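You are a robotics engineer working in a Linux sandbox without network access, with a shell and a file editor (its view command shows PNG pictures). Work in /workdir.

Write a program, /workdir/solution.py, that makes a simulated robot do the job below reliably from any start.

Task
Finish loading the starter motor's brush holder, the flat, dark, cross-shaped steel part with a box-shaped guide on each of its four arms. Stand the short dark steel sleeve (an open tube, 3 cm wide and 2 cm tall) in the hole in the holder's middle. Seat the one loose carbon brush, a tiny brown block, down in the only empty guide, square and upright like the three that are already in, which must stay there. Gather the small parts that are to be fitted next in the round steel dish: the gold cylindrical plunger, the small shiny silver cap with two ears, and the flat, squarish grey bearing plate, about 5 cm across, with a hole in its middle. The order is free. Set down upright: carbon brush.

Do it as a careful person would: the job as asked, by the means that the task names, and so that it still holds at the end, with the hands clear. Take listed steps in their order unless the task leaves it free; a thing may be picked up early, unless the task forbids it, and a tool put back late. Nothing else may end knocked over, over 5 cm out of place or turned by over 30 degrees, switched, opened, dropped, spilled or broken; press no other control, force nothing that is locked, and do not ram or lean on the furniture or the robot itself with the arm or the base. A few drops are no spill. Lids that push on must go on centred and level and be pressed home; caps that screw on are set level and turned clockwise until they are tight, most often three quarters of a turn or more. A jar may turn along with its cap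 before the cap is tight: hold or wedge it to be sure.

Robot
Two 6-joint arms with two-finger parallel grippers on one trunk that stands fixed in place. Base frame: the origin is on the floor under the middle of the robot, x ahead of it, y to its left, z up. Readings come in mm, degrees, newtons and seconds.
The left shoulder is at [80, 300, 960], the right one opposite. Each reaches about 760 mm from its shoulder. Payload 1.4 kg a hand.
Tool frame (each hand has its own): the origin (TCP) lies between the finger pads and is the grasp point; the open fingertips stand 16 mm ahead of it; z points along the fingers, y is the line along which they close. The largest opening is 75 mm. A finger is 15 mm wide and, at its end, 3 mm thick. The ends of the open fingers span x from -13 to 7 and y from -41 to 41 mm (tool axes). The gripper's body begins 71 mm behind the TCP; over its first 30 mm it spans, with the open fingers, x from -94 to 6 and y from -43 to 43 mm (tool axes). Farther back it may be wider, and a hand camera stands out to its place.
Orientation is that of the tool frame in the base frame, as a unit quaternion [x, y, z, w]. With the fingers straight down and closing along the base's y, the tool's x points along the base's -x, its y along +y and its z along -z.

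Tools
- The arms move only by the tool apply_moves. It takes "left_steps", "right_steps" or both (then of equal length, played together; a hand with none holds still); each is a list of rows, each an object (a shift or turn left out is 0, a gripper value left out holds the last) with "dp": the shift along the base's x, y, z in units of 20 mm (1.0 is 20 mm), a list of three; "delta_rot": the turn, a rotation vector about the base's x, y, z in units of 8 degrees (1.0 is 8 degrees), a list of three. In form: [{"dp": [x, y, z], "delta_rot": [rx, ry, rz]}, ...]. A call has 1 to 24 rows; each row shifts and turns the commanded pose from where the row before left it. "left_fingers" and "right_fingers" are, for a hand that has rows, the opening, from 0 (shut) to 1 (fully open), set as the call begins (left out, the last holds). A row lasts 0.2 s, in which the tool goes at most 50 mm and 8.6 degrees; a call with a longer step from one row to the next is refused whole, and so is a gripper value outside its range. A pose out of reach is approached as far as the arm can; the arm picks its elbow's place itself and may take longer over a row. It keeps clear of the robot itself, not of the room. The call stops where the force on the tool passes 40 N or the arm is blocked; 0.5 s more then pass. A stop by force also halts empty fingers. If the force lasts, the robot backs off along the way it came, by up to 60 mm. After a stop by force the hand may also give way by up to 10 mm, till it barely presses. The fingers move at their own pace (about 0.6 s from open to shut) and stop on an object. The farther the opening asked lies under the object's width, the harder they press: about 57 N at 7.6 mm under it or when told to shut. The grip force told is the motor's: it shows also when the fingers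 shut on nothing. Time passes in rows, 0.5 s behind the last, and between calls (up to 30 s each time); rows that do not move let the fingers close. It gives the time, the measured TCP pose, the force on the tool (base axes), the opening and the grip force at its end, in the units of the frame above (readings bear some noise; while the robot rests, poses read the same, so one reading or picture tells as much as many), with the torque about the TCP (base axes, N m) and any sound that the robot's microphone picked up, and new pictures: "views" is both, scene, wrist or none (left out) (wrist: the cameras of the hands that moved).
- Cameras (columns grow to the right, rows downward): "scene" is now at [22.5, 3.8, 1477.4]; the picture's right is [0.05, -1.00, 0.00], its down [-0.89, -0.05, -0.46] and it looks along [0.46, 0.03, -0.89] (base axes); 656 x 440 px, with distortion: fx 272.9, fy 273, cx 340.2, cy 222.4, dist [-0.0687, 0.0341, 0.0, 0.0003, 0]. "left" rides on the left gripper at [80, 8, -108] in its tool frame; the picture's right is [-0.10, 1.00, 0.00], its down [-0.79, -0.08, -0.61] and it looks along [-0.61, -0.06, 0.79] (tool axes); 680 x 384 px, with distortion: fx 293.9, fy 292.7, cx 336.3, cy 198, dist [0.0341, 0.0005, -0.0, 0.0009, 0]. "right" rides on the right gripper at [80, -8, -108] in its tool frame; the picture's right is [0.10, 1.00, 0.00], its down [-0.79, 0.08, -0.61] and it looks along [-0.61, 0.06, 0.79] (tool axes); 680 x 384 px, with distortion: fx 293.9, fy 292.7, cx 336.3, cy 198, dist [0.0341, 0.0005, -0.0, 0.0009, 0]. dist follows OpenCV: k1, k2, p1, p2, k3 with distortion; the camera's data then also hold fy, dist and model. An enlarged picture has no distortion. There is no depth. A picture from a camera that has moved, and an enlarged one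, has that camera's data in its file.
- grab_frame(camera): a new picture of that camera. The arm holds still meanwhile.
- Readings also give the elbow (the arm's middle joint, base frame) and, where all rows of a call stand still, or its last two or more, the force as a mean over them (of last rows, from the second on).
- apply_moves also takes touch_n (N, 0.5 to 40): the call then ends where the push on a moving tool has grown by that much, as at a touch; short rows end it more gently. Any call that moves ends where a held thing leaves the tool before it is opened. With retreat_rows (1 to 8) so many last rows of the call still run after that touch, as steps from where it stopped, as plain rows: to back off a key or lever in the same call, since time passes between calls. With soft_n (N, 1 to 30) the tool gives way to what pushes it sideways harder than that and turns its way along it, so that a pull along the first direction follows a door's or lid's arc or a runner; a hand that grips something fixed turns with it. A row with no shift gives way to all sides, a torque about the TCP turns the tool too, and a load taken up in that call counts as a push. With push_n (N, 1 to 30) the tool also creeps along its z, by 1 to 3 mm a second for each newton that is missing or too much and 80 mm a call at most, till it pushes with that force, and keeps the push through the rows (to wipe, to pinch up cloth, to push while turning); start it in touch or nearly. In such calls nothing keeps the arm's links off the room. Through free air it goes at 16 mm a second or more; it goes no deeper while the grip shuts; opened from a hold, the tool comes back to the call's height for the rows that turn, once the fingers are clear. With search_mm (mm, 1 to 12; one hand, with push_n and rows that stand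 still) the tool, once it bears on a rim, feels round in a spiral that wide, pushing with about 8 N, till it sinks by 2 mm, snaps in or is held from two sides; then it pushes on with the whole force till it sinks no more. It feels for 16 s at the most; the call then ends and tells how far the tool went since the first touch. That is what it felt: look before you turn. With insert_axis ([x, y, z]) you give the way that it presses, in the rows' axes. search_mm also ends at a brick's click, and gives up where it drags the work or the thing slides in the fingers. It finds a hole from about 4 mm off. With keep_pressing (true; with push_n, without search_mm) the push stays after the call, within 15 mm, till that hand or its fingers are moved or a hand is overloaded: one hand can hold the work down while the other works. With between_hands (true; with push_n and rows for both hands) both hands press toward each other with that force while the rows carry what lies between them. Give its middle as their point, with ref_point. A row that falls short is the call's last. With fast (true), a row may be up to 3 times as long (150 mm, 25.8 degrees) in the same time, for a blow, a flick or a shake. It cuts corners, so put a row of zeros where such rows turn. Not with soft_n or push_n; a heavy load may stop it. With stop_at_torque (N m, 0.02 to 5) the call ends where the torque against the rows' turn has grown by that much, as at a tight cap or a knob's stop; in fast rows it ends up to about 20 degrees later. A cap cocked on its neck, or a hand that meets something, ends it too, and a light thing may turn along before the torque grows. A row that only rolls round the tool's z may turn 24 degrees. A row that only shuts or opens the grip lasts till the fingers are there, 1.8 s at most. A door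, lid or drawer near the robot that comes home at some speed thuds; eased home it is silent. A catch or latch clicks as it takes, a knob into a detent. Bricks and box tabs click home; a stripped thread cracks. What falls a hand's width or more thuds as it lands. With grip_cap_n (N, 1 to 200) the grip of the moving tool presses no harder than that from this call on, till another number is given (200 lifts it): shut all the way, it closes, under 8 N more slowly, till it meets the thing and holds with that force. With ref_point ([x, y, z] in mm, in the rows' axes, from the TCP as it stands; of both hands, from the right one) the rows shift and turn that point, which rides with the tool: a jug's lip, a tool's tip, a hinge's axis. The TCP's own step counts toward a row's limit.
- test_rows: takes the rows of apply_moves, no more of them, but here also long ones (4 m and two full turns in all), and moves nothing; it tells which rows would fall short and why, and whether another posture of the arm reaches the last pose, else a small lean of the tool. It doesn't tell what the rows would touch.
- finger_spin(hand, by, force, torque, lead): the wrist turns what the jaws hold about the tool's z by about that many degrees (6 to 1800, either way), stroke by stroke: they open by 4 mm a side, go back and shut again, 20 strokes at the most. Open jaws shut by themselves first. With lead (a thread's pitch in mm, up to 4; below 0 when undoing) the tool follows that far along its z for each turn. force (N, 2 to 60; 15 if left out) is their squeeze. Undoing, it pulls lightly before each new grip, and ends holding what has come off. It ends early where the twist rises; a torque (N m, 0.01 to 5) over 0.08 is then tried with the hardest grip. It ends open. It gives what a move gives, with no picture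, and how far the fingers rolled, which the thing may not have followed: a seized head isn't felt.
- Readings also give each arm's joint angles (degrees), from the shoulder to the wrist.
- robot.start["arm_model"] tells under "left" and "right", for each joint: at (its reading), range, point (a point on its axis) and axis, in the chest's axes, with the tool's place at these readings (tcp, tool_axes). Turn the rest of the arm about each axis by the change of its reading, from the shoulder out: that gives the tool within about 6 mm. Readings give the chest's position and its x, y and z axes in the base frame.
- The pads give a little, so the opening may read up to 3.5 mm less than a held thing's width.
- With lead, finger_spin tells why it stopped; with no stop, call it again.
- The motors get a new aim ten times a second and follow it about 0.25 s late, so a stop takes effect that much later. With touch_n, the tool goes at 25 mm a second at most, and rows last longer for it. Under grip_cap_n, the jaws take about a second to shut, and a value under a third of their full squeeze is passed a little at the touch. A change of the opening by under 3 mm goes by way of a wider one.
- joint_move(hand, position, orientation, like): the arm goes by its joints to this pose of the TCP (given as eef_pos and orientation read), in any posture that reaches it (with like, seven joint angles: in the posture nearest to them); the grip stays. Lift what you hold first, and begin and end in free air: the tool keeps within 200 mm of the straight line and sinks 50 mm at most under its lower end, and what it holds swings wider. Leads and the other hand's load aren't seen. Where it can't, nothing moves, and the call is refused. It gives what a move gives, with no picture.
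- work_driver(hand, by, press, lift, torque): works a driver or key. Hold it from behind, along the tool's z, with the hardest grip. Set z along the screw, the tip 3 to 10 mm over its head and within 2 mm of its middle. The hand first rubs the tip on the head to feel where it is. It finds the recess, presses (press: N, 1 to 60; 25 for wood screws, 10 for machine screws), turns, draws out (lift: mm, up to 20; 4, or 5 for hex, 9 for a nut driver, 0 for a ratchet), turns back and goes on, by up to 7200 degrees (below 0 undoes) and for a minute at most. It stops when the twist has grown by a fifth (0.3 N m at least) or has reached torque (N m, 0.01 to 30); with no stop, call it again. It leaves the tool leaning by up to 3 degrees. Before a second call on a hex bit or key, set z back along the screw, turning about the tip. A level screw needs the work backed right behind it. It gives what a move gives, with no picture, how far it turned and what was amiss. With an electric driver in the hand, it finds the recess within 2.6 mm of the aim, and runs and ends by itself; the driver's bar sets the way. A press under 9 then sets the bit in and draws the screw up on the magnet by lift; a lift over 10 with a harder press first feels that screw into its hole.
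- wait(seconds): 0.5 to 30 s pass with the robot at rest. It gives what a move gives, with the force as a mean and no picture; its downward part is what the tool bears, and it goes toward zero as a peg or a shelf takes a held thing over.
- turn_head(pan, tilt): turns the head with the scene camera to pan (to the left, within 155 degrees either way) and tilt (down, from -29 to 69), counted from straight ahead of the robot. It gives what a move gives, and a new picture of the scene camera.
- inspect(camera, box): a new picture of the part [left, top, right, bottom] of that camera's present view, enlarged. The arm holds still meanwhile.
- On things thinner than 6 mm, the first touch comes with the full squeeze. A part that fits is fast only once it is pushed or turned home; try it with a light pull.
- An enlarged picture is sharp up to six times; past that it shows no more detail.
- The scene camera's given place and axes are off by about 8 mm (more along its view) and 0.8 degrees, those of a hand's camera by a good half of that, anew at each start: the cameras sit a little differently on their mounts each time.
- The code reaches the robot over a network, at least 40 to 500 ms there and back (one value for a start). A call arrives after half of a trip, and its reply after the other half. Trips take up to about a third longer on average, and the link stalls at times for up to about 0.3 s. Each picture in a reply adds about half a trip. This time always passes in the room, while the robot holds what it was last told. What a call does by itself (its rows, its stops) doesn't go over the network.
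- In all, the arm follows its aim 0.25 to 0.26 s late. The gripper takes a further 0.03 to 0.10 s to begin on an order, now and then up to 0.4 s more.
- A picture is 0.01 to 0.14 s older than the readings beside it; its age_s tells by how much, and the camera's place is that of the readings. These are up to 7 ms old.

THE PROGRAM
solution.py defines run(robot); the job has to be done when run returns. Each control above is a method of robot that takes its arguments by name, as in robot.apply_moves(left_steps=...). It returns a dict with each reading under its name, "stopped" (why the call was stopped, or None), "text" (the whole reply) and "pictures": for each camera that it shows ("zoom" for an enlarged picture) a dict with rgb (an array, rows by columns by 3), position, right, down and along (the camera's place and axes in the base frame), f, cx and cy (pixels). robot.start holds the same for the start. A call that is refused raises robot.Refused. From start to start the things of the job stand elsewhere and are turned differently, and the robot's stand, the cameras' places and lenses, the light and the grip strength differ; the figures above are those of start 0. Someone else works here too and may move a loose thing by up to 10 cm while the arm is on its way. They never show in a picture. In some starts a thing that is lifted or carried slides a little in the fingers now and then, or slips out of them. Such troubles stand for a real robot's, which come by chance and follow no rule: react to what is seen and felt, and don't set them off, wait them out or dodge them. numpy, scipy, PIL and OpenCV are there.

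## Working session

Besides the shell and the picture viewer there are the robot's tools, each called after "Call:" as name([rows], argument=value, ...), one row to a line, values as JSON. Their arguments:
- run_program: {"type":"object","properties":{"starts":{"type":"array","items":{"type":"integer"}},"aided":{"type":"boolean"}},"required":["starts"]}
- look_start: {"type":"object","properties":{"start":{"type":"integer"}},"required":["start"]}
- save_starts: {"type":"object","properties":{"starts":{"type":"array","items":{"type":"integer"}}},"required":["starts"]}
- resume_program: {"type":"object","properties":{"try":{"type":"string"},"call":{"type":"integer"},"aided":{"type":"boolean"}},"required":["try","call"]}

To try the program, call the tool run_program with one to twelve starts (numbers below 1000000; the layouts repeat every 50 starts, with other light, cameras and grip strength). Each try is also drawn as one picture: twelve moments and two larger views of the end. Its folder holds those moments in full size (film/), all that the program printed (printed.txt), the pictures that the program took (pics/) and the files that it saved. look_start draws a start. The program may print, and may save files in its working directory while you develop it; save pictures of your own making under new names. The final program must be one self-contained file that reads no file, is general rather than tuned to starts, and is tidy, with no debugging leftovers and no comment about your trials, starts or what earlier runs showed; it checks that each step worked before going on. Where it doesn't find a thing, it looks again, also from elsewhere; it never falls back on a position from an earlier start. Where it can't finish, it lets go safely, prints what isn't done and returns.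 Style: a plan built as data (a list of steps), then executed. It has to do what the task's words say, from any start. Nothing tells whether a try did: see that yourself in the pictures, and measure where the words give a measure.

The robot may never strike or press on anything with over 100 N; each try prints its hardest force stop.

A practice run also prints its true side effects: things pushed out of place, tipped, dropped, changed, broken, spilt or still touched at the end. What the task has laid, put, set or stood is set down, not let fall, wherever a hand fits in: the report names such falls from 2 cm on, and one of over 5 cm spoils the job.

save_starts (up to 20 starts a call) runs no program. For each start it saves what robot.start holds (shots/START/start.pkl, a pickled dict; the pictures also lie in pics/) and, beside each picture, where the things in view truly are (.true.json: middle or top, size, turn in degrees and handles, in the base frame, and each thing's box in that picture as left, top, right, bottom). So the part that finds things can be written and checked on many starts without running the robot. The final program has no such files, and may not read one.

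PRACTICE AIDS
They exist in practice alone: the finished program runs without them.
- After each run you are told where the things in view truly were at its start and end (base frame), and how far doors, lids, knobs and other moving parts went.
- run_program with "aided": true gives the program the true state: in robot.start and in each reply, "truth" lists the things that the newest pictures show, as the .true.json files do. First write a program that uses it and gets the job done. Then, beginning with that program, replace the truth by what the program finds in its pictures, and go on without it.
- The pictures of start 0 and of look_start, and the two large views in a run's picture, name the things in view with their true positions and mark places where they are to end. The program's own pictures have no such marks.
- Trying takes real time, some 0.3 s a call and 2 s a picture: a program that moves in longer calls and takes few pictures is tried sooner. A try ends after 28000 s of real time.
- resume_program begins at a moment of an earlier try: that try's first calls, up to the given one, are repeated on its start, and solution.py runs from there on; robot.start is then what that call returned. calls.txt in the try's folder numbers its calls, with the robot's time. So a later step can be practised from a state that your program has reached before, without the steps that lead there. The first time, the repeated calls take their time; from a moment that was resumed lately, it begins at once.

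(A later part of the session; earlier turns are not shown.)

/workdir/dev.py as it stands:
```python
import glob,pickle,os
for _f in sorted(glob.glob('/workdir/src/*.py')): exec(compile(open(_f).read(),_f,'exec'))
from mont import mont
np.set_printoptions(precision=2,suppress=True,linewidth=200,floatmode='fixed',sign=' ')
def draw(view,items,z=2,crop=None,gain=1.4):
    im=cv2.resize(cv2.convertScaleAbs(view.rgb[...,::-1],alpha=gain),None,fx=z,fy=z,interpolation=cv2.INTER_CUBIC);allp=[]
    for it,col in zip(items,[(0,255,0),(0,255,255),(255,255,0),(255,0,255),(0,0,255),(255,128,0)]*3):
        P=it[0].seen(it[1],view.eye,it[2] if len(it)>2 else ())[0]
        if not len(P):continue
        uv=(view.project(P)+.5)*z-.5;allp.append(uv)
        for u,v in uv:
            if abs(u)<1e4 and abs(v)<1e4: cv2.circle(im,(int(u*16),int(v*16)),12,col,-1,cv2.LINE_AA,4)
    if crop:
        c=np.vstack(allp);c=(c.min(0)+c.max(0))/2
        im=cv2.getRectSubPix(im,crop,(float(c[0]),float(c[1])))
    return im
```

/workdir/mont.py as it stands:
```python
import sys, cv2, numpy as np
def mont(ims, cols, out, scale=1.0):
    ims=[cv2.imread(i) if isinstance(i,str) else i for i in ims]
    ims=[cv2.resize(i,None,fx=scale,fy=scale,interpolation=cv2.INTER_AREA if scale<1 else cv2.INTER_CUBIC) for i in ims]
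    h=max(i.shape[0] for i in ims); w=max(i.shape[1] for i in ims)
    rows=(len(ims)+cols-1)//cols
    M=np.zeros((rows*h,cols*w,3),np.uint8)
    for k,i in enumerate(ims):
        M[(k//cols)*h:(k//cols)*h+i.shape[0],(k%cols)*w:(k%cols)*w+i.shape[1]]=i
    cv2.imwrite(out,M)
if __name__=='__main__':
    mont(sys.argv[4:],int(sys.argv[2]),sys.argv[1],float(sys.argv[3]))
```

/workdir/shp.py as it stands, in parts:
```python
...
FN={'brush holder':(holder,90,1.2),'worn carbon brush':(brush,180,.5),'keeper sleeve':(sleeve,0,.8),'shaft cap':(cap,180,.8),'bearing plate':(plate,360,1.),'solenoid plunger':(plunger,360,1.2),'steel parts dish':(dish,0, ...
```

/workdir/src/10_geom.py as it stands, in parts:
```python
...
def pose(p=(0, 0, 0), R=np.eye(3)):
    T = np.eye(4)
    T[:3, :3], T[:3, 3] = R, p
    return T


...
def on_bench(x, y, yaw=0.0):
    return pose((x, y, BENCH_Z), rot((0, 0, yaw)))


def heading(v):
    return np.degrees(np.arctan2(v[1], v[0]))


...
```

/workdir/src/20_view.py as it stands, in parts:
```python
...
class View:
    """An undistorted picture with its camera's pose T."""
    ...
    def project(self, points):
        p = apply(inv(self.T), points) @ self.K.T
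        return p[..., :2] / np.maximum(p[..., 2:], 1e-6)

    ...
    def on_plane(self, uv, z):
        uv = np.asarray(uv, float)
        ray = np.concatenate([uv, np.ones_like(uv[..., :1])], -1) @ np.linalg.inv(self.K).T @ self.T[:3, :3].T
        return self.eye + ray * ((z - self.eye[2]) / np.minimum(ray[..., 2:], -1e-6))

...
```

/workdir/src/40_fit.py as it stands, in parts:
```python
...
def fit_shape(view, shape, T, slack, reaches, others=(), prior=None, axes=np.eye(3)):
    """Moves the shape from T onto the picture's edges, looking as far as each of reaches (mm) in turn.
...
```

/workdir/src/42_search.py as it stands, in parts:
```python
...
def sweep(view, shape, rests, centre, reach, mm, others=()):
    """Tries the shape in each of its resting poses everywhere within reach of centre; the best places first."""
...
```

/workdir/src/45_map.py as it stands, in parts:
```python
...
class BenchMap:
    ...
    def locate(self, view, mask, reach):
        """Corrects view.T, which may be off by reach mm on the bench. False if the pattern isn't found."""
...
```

View /workdir/v/m1.png

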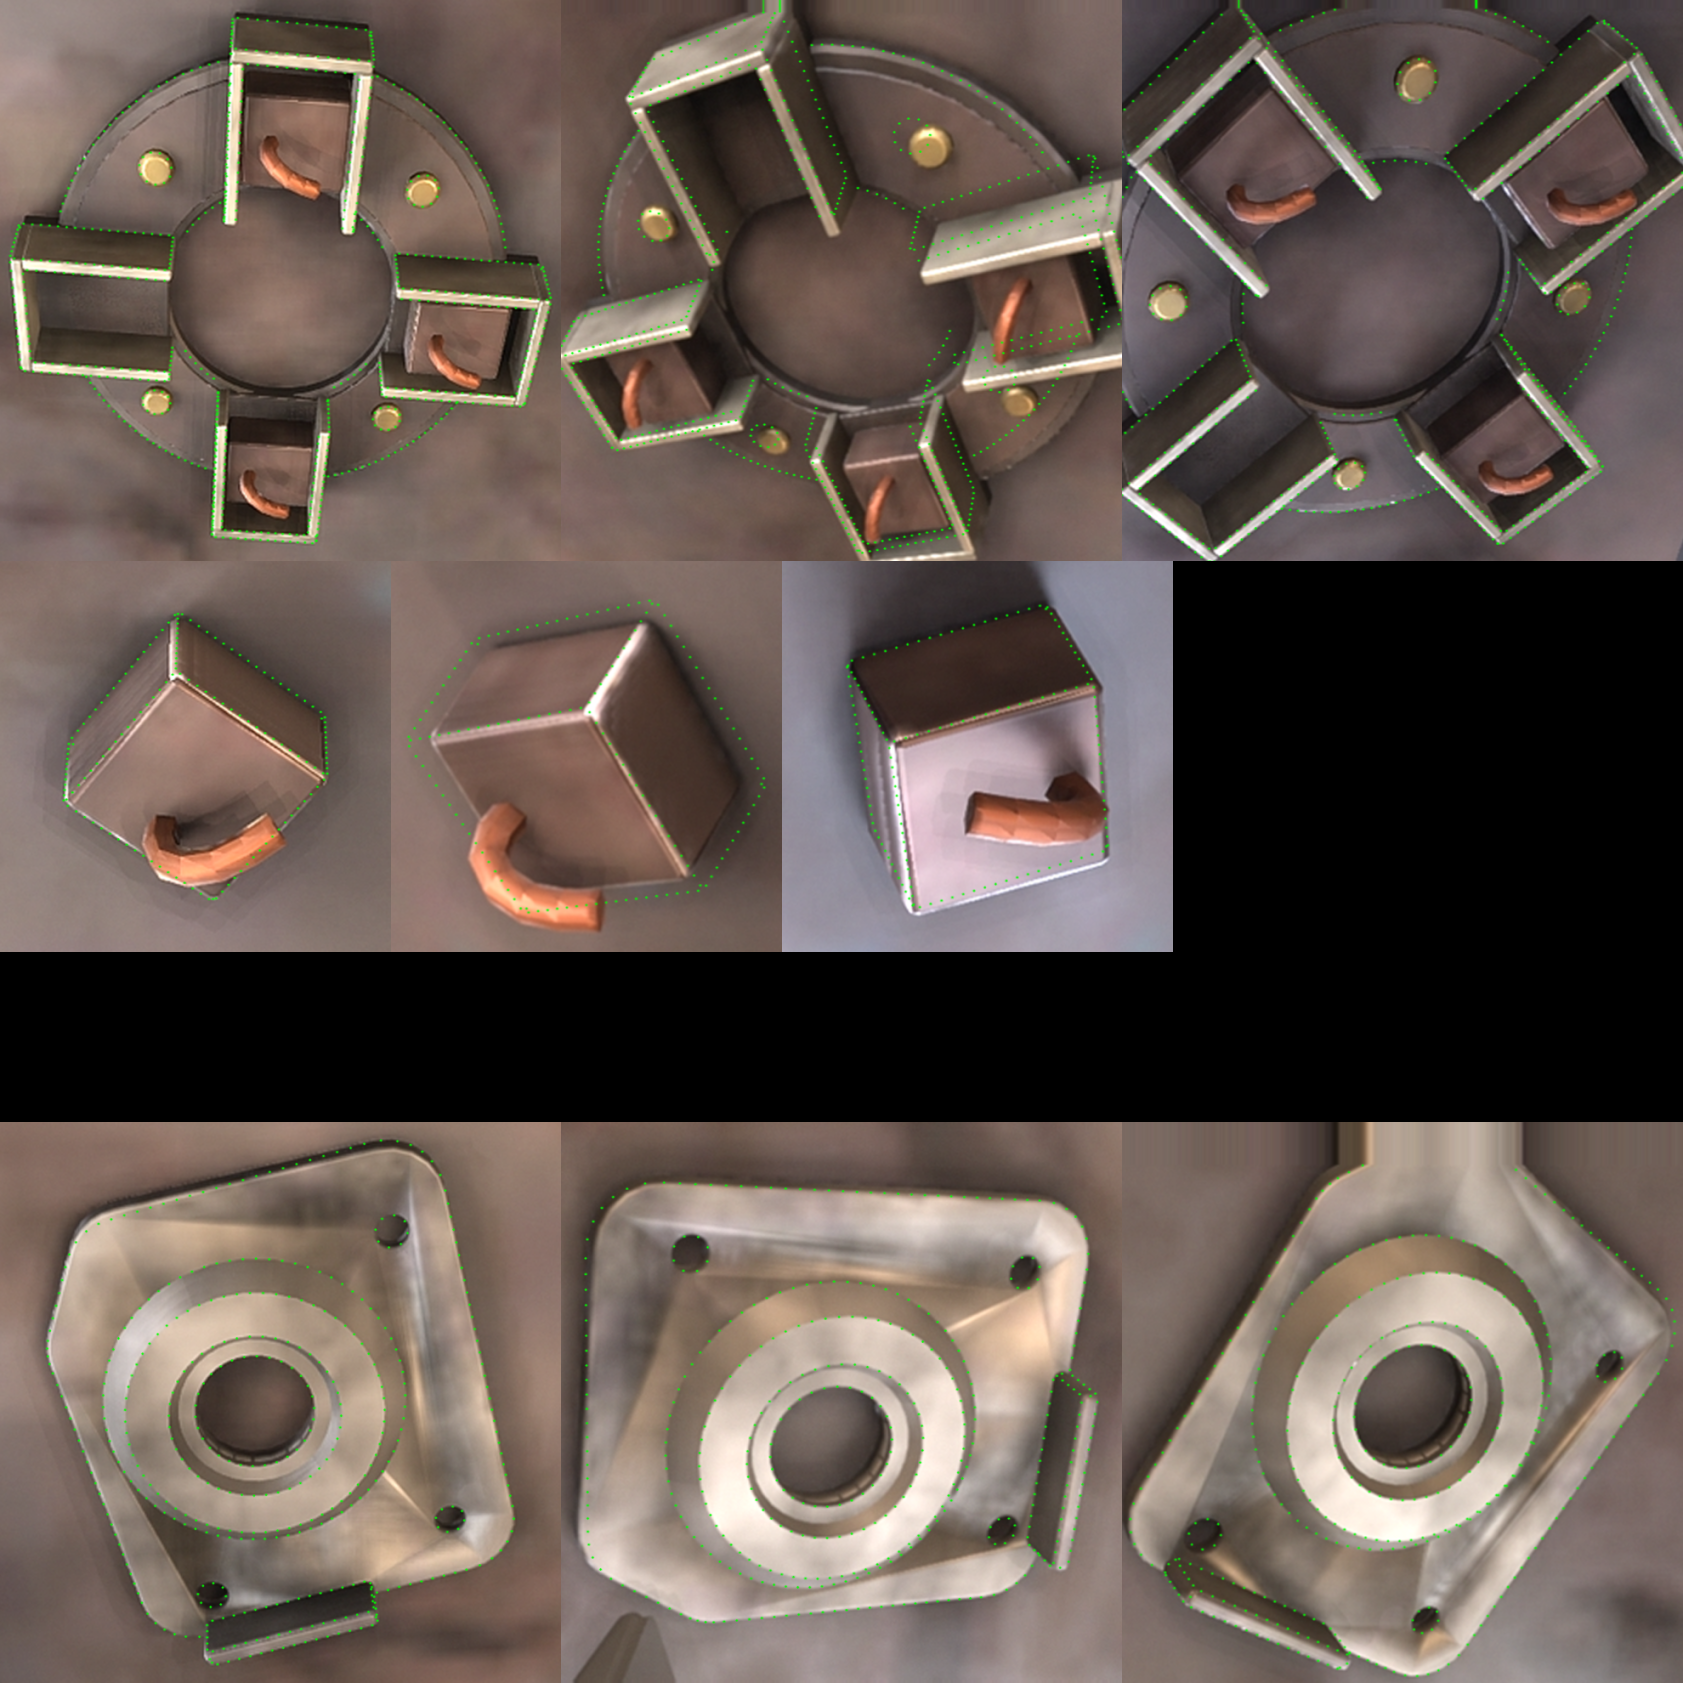

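View /workdir/v/m2.png

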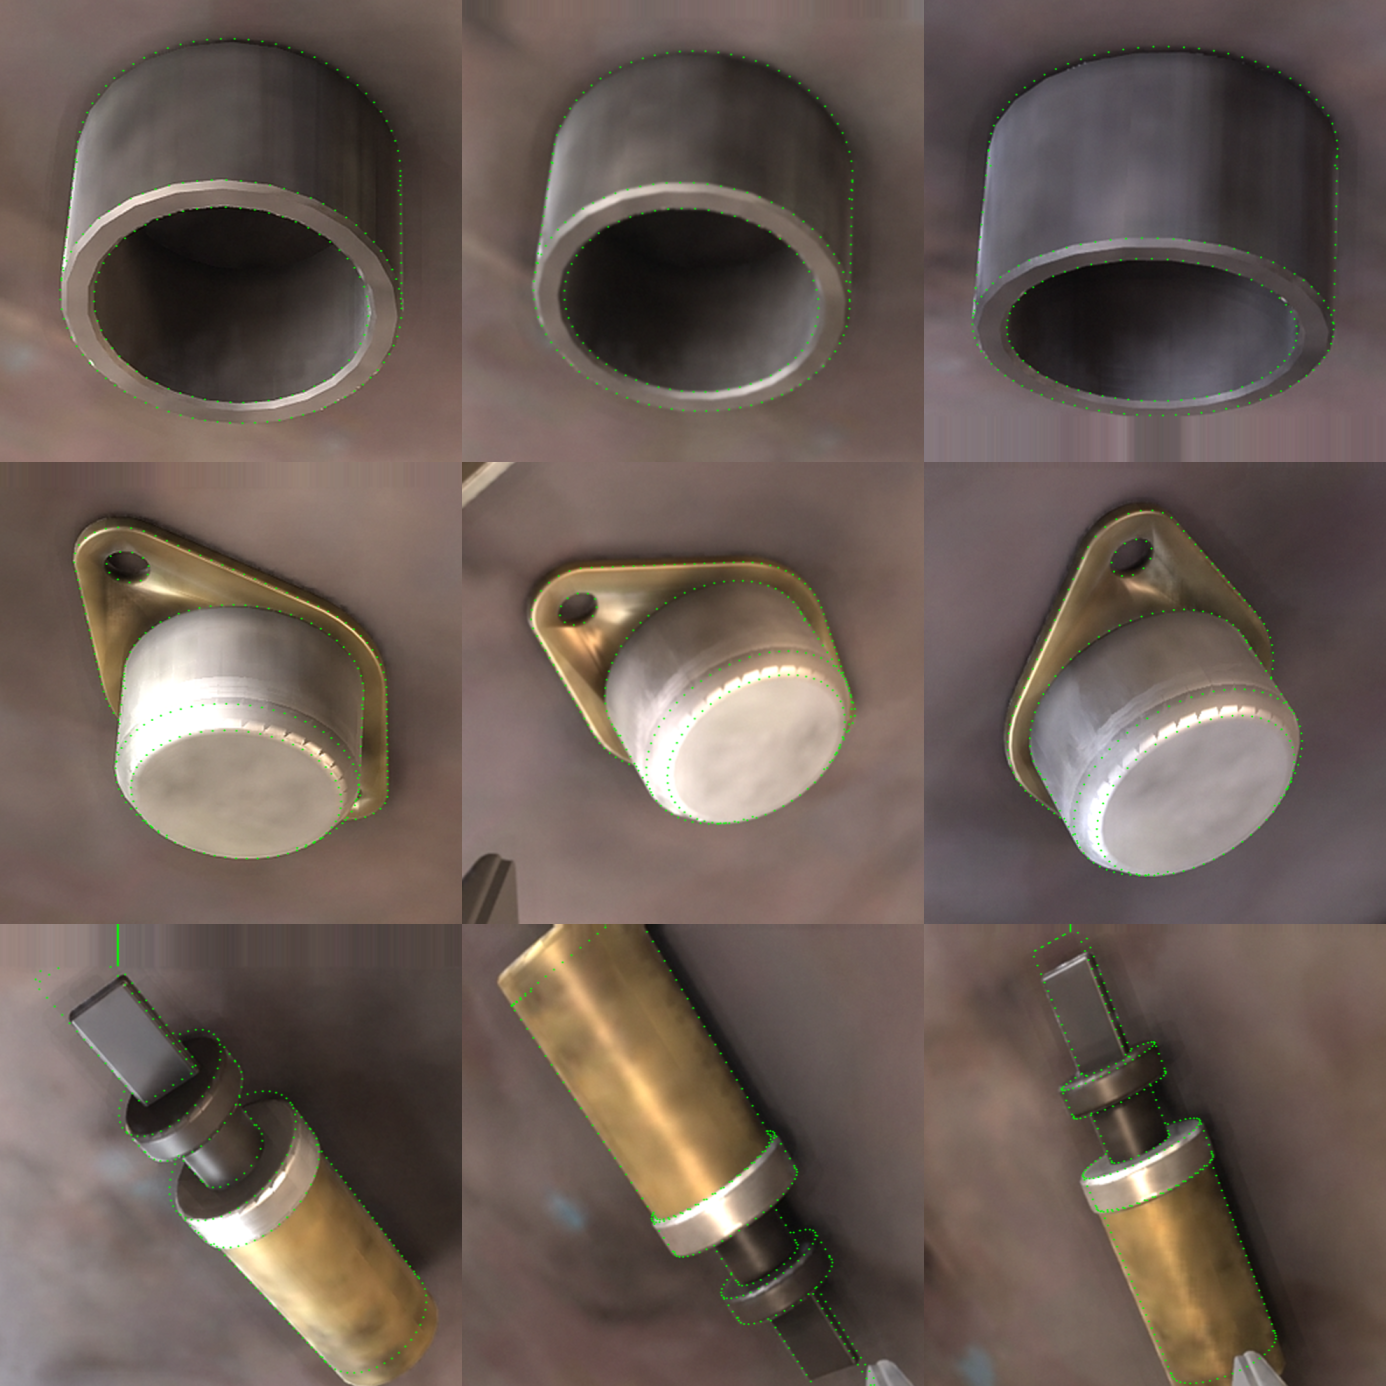

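```bash
cd /workdir
python3 - <<'E'
import re
s=open('shp.py').read()
def setp(fn,txt):
    global s
    s=re.sub(r'def %s\(.*\):'%fn,'def %s(%s):'%(fn,txt.replace(' ','')),s,1)
setp('holder','x0=15.70, x1=35.44, x2=37.00, w0=7.02, w1=8.57, h=13.00, fl=3.52, ro=32.97, rb=16.61, rv=25.59, rr=2.14, hr=4.42, zo=2.49, sp=1.20')
setp('brush','a=5.42, b=5.49, h=7.15, sp=0.60')
setp('sleeve','r=15.00, ri=12.08, h=17.24, z0=0.00, sp=1.20')
setp('cap','e=17.32, rh=1.76, re=4.43, rm=12.88, t=1.38, r0=10.82, r1=10.76, z1=11.50, r2=9.28, h=13.00, sp=1.00')
setp('plate','a=24.20, b=21.23, t=2.85, rc=5.77, c1=13.31, c2=14.11, bx=1.49, by=2.48, r0=15.70, r1=13.35, z1=5.48, r2=8.87, r3=7.10, z3=4.10, r4=6.16, h1x=-19.12, h1y=13.38, h2x=-17.39, h2y=-14.37, h3x=15.37, h3y=-15.38, rh=1.58, t0=-24.23, t1=-22.41, ta=-4.14, tb=14.96, h=9.00, sp=1.30')
setp('plunger','x0=38.5, x1=3.12, x2=-2.73, x3=-11.72, x4=-16.39, x5=-32.5, rg=9.0, rc=9.6, rn=4.8, rd=7.5, w=4.08, t=0.91, sp=1.30')
setp('dish','r=72.17, h=42.00, rf=52.30, zf=11.50, sp=4.00')
open('shp.py','w').write(s)
E
cat > t6.py <<'E'
from dev import *
exec(open('shp.py').read())
ims=[]
for d in ['003_start0','007_start5','007_start18','007_start28']:
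    L=pickle.load(open(f'runs/{d}/log.pkl','rb'));V=[View(r['pictures']['zoom']) for t,r in L if t=='zs'];tr={}
    for t,r in L[::-1]:
        for x in r.get('truth') or []:tr[x['name']]=x
    F={}
    for n,(fn,per,mm) in FN.items():
        t=tr[n];s=fn();v=min(V,key=lambda v:np.abs((v.project(t['centre'])-np.array(v.size)/2)/v.size).max())
        y0=t['yaw']-(31 if 'cap' in n else 0);mm=max(mm,.7)
        c=sweep(v,s,[pose(R=rot((0,0,y0+a))) for a in(-3,0,3)],t['centre'],26,mm)
        f=fit_shape(v,s,c[0][1],(5,5,.01,.01,.01,5),[2,1.5,1,1,.7]);F[n]=(v,f,s)
        if 'holder' in n:
            g=fit_shape(v,s,f.T,(20,20,15,1,1,5),[1.5,1,1,1,.7,.7,.7,.7]);H=g.T;print(d,'holder',g.score,gap(g.T,f.T))
        if d[-2:]=='18':ims.append(draw(v,[(s,f.T)],1 if 'dish' in n else 2,(330,330)))
    E=on_bench(*tr['brush holder']['centre'][:2],-90)@inv(H)
    for n,(v,f,s) in F.items():
        v.T=E@v.told;T=E@f.T;T=on_bench(*v.on_plane(v.project(T[:3,3]),800)[:2],heading(T[:3,0]))
        g=fit_shape(v,s,T,(5,5,.01,.01,.01,5),[1,1,.7]);print('   ',n.split()[-1],f'{f.score:.2f} {g.score:.2f}','raw',f.p[:2]-tr[n]['centre'][:2],'cal',g.p[:2]-tr[n]['centre'][:2])
mont(ims,4,'v/m1.png')
E
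python3 t6.py
```

```text
003_start0 holder 0.608170215165123 [  9.00  -2.30 -14.06  -0.02  -0.11  -0.03]
    holder 0.55 0.61 raw [ 1.98 -6.68] cal [-0.00  0.01]
    brush 0.51 0.50 raw [ 4.73 -2.55] cal [ 0.82 -0.61]
    sleeve 0.80 0.75 raw [ 5.16 -7.92] cal [ 0.75  0.07]
    cap 0.51 0.52 raw [ 0.33 -7.10] cal [ 0.38  0.18]
    plate 0.63 0.64 raw [  6.89 -13.18] cal [ 1.00  1.84]
    plunger 0.52 0.47 raw [-1.54 -9.63] cal [-3.81  0.23]
    dish 0.42 0.37 raw [  1.13 -11.05] cal [-2.63  1.12]
007_start5 holder 0.6709081538221258 [ 10.78  -3.46 -16.95   0.63   0.23   0.14]
    holder 0.47 0.67 raw [-7.16  7.77] cal [-0.00 -0.00]
    brush 0.50 0.55 raw [-6.52 13.81] cal [-0.17 -0.07]
    sleeve 0.71 0.67 raw [-1.75  5.78] cal [ 0.21 -0.27]
    cap 0.47 0.48 raw [-9.82  7.54] cal [ 0.02 -0.17]
    plate 0.69 0.63 raw [ 1.04  0.65] cal [ 1.37  0.42]
    plunger 0.49 0.46 raw [ 0.27  6.82] cal [ 1.00  4.63]
    dish 0.41 0.24 raw [-5.33  4.91] cal [-0.20  0.26]
007_start18 holder 0.7117235816608954 [-4.88  0.92  6.79 -0.66 -0.16 -0.18]
    holder 0.65 0.71 raw [ 8.70 -6.23] cal [-0.00  0.00]
    brush 0.59 0.61 raw [11.84 -9.51] cal [ 0.50 -0.93]
    sleeve 0.61 0.69 raw [ 6.55 -5.81] cal [ 0.20  0.25]
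    cap 0.49 0.47 raw [11.65 -6.56] cal [ 0.76 -0.29]
    plate 0.60 0.61 raw [ 1.01 -4.48] cal [-0.88  0.14]
    plunger 0.47 0.47 raw [ 4.20 -0.02] cal [ 0.02  4.70]
    dish 0.37 0.29 raw [ 3.57 -5.33] cal [-2.74 -1.30]
007_start28 holder 0.6762211238777793 [-9.17  1.69 13.03  0.50 -0.38  0.17]
    holder 0.54 0.68 raw [  3.86  14.50] cal [-0.00 -0.00]
    brush 0.27 0.28 raw [ 2.48  7.24] cal [ 1.33 -4.39]
    sleeve 0.50 0.67 raw [  2.15  14.89] cal [ 0.22 -0.12]
    cap 0.54 0.47 raw [  9.01  15.54] cal [ 2.26  0.09]
    plate 0.38 0.56 raw [  2.19  22.23] cal [ 0.14  1.55]
    plunger 0.41 0.42 raw [  1.42  14.57] cal [-0.18 -3.34]
    dish 0.27 0.21 raw [  3.04  15.51] cal [-2.43 -3.14]<stdin>:5: DeprecationWarning: 'count' is passed as positional argument
```

View /workdir/v/m1.png

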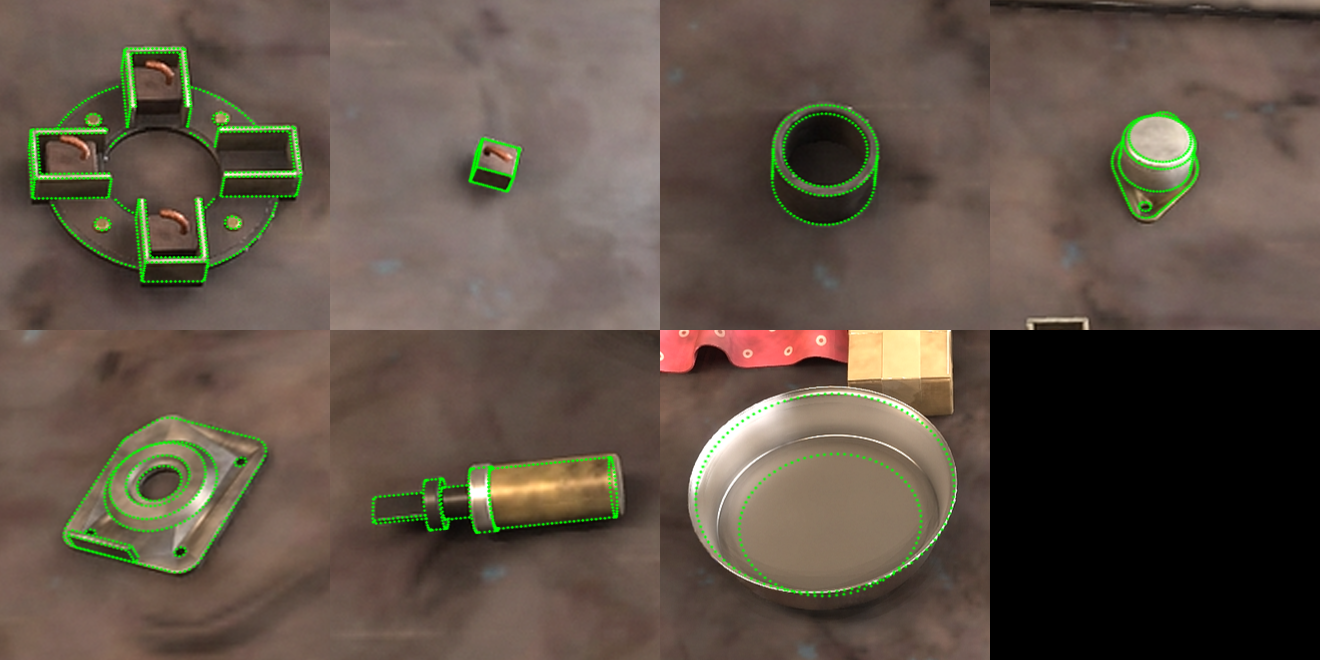

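```bash
cd /workdir && ls -la && wc -l src/*.py *.py
```

```text
total 75712
drwxr-xr-x  8 agent agent     4096 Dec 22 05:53 .
drwxr-xr-x 22 root  root      4096 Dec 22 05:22 ..
-rw-r--r--  1 agent agent     2042 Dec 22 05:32 base.py
-rw-r--r--  1 agent agent     2459 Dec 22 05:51 cal.py
-rw-r--r--  1 agent agent      911 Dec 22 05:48 dev.py
-rw-r--r--  1 agent agent 77412931 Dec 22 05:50 ds.pkl
-rw-r--r--  1 agent agent      712 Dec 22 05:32 e1.py
-rw-r--r--  1 agent agent      685 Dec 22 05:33 e2.py
-rw-r--r--  1 agent agent     2107 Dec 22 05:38 e3.py
-rw-r--r--  1 agent agent     2288 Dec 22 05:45 e4.py
-rw-r--r--  1 agent agent     1268 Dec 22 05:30 kin.py
-rw-r--r--  1 agent agent     1235 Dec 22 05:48 mkds.py
-rw-r--r--  1 agent agent      626 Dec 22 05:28 mont.py
drwxr-xr-x  2 agent agent     4096 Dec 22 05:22 pics
drwxr-xr-x 10 agent agent     4096 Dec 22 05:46 runs
drwxr-xr-x 32 agent agent     4096 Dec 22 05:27 shots
-rw-r--r--  1 agent agent     3480 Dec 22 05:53 shp.py
-rw-r--r--  1 agent agent     5598 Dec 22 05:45 solution.py
drwxr-xr-x  2 agent agent     4096 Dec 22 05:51 src
drwxr-xr-x  3 agent agent     4096 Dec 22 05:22 start0
-rw-r--r--  1 agent agent      796 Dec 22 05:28 t1.py
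-rw-r--r--  1 agent agent     1039 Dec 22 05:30 t2.py
-rw-r--r--  1 agent agent      671 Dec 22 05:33 t3.py
-rw-r--r--  1 agent agent     3911 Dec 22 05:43 t4.py
-rw-r--r--  1 agent agent      845 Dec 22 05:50 t5.py
-rw-r--r--  1 agent agent     1317 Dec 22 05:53 t6.py
drwxr-xr-x  2 agent agent     4096 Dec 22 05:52 v
   75 src/10_geom.py
   66 src/20_view.py
   87 src/30_shape.py
   90 src/40_fit.py
   55 src/42_search.py
   60 src/45_map.py
   43 base.py
   42 cal.py
   16 dev.py
   17 e1.py
   20 e2.py
   45 e3.py
   50 e4.py
   28 kin.py
   20 mkds.py
   12 mont.py
   48 shp.py
  121 solution.py
   14 t1.py
   22 t2.py
   14 t3.py
   68 t4.py
   14 t5.py
   21 t6.py
 1048 total
```

```bash
cd /workdir && cat src/10_geom.py src/20_view.py src/30_shape.py
```

```text
import time
from dataclasses import dataclass
from itertools import combinations, product

import cv2
import numpy as np
from scipy.spatial import ConvexHull
from scipy.spatial.transform import Rotation

BENCH_Z = 800.0
UP = np.array([0.0, 0.0, 1.0])


# ---------------------------------------------------------------- geometry

def unit(v):
    v = np.asarray(v, float)
    return v / (np.linalg.norm(v, axis=-1, keepdims=True) + 1e-12)


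def rot(vec_deg):
    return Rotation.from_rotvec(np.asarray(vec_deg, float), degrees=True).as_matrix()


def rotvec(R):
    return Rotation.from_matrix(R).as_rotvec(degrees=True)


def pose(p=(0, 0, 0), R=np.eye(3)):
    T = np.eye(4)
    T[:3, :3], T[:3, 3] = R, p
    return T


def inv(T):
    return pose(-T[:3, :3].T @ T[:3, 3], T[:3, :3].T)


def apply(T, points):
    return np.asarray(points, float) @ T[:3, :3].T + T[:3, 3]


def shifted(T, by):
    return pose(T[:3, 3] + by, T[:3, :3])


def nudged(T, step):
    """T shifted by step[:3] and turned about its own origin by step[3:], both in outer axes."""
    return pose(T[:3, 3] + step[:3], rot(step[3:]) @ T[:3, :3])


def gap(A, B):
    """The step that nudges B onto A."""
    return np.r_[A[:3, 3] - B[:3, 3], rotvec(A[:3, :3] @ B[:3, :3].T)]


def on_bench(x, y, yaw=0.0):
    return pose((x, y, BENCH_Z), rot((0, 0, yaw)))


def heading(v):
    return np.degrees(np.arctan2(v[1], v[0]))


def wrap(angle, period=360.0):
    return (angle + period / 2) % period - period / 2


def angle_between(a, b):
    return np.degrees(np.arccos(np.clip(unit(a) @ unit(b), -1, 1)))


def apart(a, b):
    return float(np.hypot(a[0] - b[0], a[1] - b[1]))


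# ---------------------------------------------------------------- pictures

class View:
    """An undistorted picture with its camera's pose T."""

    def __init__(self, picture):
        self.K = np.array([[picture["f"], 0, picture["cx"]],
                           [0, picture.get("fy", picture["f"]), picture["cy"]], [0, 0, 1.0]])
        self.rgb = np.ascontiguousarray(picture["rgb"])
        if picture.get("dist") is not None:
            self.rgb = cv2.undistort(self.rgb, self.K, np.asarray(picture["dist"], float))
        axes = np.array([picture["right"], picture["down"], picture["along"]]).T
        self.told = pose(picture["position"], Rotation.from_matrix(axes).as_matrix())
        self.T = self.told
        self.size = self.rgb.shape[1::-1]
        self.log = np.log(self.rgb.astype(np.float32) + 15)
        self._slopes = {}

    @property
    def eye(self):
        return self.T[:3, 3]

    def project(self, points):
        p = apply(inv(self.T), points) @ self.K.T
        return p[..., :2] / np.maximum(p[..., 2:], 1e-6)

    def inside(self, uv, margin=3):
        return np.all((uv > margin) & (uv < np.array(self.size) - 1 - margin), axis=-1)

    def scale(self, point):
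        """Pixels per mm at that point."""
        return self.K[0, 0] / max(apply(inv(self.T), point)[2], 20.0)

    def on_plane(self, uv, z):
        uv = np.asarray(uv, float)
        ray = np.concatenate([uv, np.ones_like(uv[..., :1])], -1) @ np.linalg.inv(self.K).T @ self.T[:3, :3].T
        return self.eye + ray * ((z - self.eye[2]) / np.minimum(ray[..., 2:], -1e-6))

    def plane_map(self, corner, z, mm):
        """Homography from a top view (rows along x, columns along y, mm per pixel) to this picture."""
        grid = np.array([[0, mm, corner[0]], [mm, 0, corner[1]], [0, 0, z], [0, 0, 1.0]])
        return self.K @ (inv(self.T) @ grid)[:3]

    def top_view(self, image, corner, shape, z=BENCH_Z, mm=1.0):
        return cv2.warpPerspective(image, self.plane_map(corner, z, mm), tuple(shape[::-1]),
                                   flags=cv2.INTER_LINEAR | cv2.WARP_INVERSE_MAP)

    def slopes(self, sigma):
        """Column and row derivatives of the log colours."""
        if sigma not in self._slopes:
            soft = cv2.GaussianBlur(self.log, (0, 0), sigma)
            self._slopes[sigma] = [cv2.Scharr(soft, cv2.CV_32F, *d) / 32 for d in ((1, 0), (0, 1))]
        return self._slopes[sigma]

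    def colour(self, points):
        """Mean log colour at those of the points that the picture shows."""
        uv = self.project(np.atleast_2d(points))
        uv = uv[self.inside(uv, 0)]
        return sample(self.log, uv[None])[0].mean(0) if len(uv) else np.full(3, np.nan)


def sample(image, uv):
    uv = uv.astype(np.float32)
    return cv2.remap(image, uv[..., 0], uv[..., 1], cv2.INTER_LINEAR, borderMode=cv2.BORDER_REPLICATE)


# ---------------------------------------------------------------- wire models

class Shape:
    """The edges of a thing, and convex solids that hide the edges behind them."""

    def __init__(self, spacing):
        self.spacing = spacing
        self.points, self.tangents, self.bright = np.zeros((3, 0, 3))
        self.solids, self.limbs = [], []

    def _add(self, points, tangents, bright=(0, 0, 0)):
        self.points = np.vstack([self.points, points])
        self.tangents = np.vstack([self.tangents, unit(np.broadcast_to(tangents, points.shape))])
        self.bright = np.vstack([self.bright, np.broadcast_to(bright, points.shape)])

    def _stations(self, length):
        n = max(1, round(length / self.spacing))
        return ((np.arange(n) + 0.5) / n)[:, None]

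    def line(self, a, b, bright=(0, 0, 0)):
        """bright points to the edge's brighter side, where that is known."""
        a, b = np.asarray(a, float), np.asarray(b, float)
        self._add(a + self._stations(np.linalg.norm(b - a)) * (b - a), b - a, bright)

    def path(self, corners, closed=False):
        for a, b in zip(corners, list(corners[1:]) + list(corners[:1]) * closed):
            self.line(a, b)

    def ring(self, r, centre, bright=0, span=(0, 360), T=np.eye(4)):
        """A circle about the z of T; bright is 1 if it is brighter outside, -1 if inside."""
        a = np.radians(span[0] + (span[1] - span[0]) * self._stations(np.radians(span[1] - span[0]) * r))
        out = np.c_[np.cos(a), np.sin(a), 0 * a] @ T[:3, :3].T
        self._add(apply(T, centre) + r * out, np.cross(T[:3, 2], out), bright * out)

    def solid(self, corners):
        self.solids.append(np.unique(ConvexHull(corners).equations.round(5), axis=0))

    def block(self, lo, hi, T=np.eye(4)):
        self.solid(apply(T, list(product(*zip(lo, hi)))))

    def box(self, lo, hi, T=np.eye(4)):
        self.block(lo, hi, T)
        for a, b in combinations(product(*zip(lo, hi)), 2):
            if np.count_nonzero(np.subtract(a, b)) == 1:
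                self.line(apply(T, a), apply(T, b))

    def drum(self, r0, z0, r1, z1, T=np.eye(4)):
        """A solid of revolution about the z of T; its outline counts as an edge."""
        a = np.radians(np.arange(0, 360, 15))
        self.solid(apply(T, np.vstack([np.c_[r * np.cos(a), r * np.sin(a), z + 0 * a] for r, z in ((r0, z0), (r1, z1))])))
        self.limbs.append((r0, z0, r1, z1, T))

    def outline(self, eye):
        """The edges with the outlines of the drums, hidden or not, from an eye in the thing's frame."""
        parts = [(self.points, self.tangents, self.bright)]
        for r0, z0, r1, z1, T in self.limbs:
            e = apply(inv(T), eye)
            reach = (r0 + (r1 - r0) * (e[2] - z0) / (z1 - z0)) / max(np.hypot(*e[:2]), 1e-6)
            for side in (-1, 1) if abs(reach) < 0.9 else ():
                a = np.arctan2(e[1], e[0]) + side * np.arccos(reach)
                lo, hi = apply(T, [(r * np.cos(a), r * np.sin(a), z) for r, z in ((r0, z0), (r1, z1))])
                points = lo + self._stations(abs(z1 - z0)) * (hi - lo)
                parts.append((points, np.broadcast_to(unit(hi - lo), points.shape), 0 * points))
        return [np.vstack(column) for column in zip(*parts)]

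    def hides(self, points, eye, margin=-0.2):
        """Which points have a solid, grown by margin, between them and the eye."""
        hidden = np.zeros(len(points), bool)
        for planes in self.solids:
            start = points @ planes[:, :3].T + planes[:, 3] - margin
            rate = (eye - points) @ planes[:, :3].T
            t = -start / np.where(np.abs(rate) < 1e-9, 1e-9, rate)
            enter = np.where(rate <= -1e-9, t, 0).max(1)
            hidden |= np.maximum(enter, 0) < np.where(rate > -1e-9, t, 1).min(1)
        return hidden

    def seen(self, T, eye, others=()):
        """Places, directions and bright sides of the visible edges, with the thing at T."""
        local = apply(inv(T), eye)
        points, tangents, bright = self.outline(local)
        keep = ~self.hides(points, local)
        points = apply(T, points)
        for shape, at in others:
            keep &= ~shape.hides(apply(inv(at), points), apply(inv(at), eye), 0.4)
        return points[keep], tangents[keep] @ T[:3, :3].T, bright[keep] @ T[:3, :3].T
```

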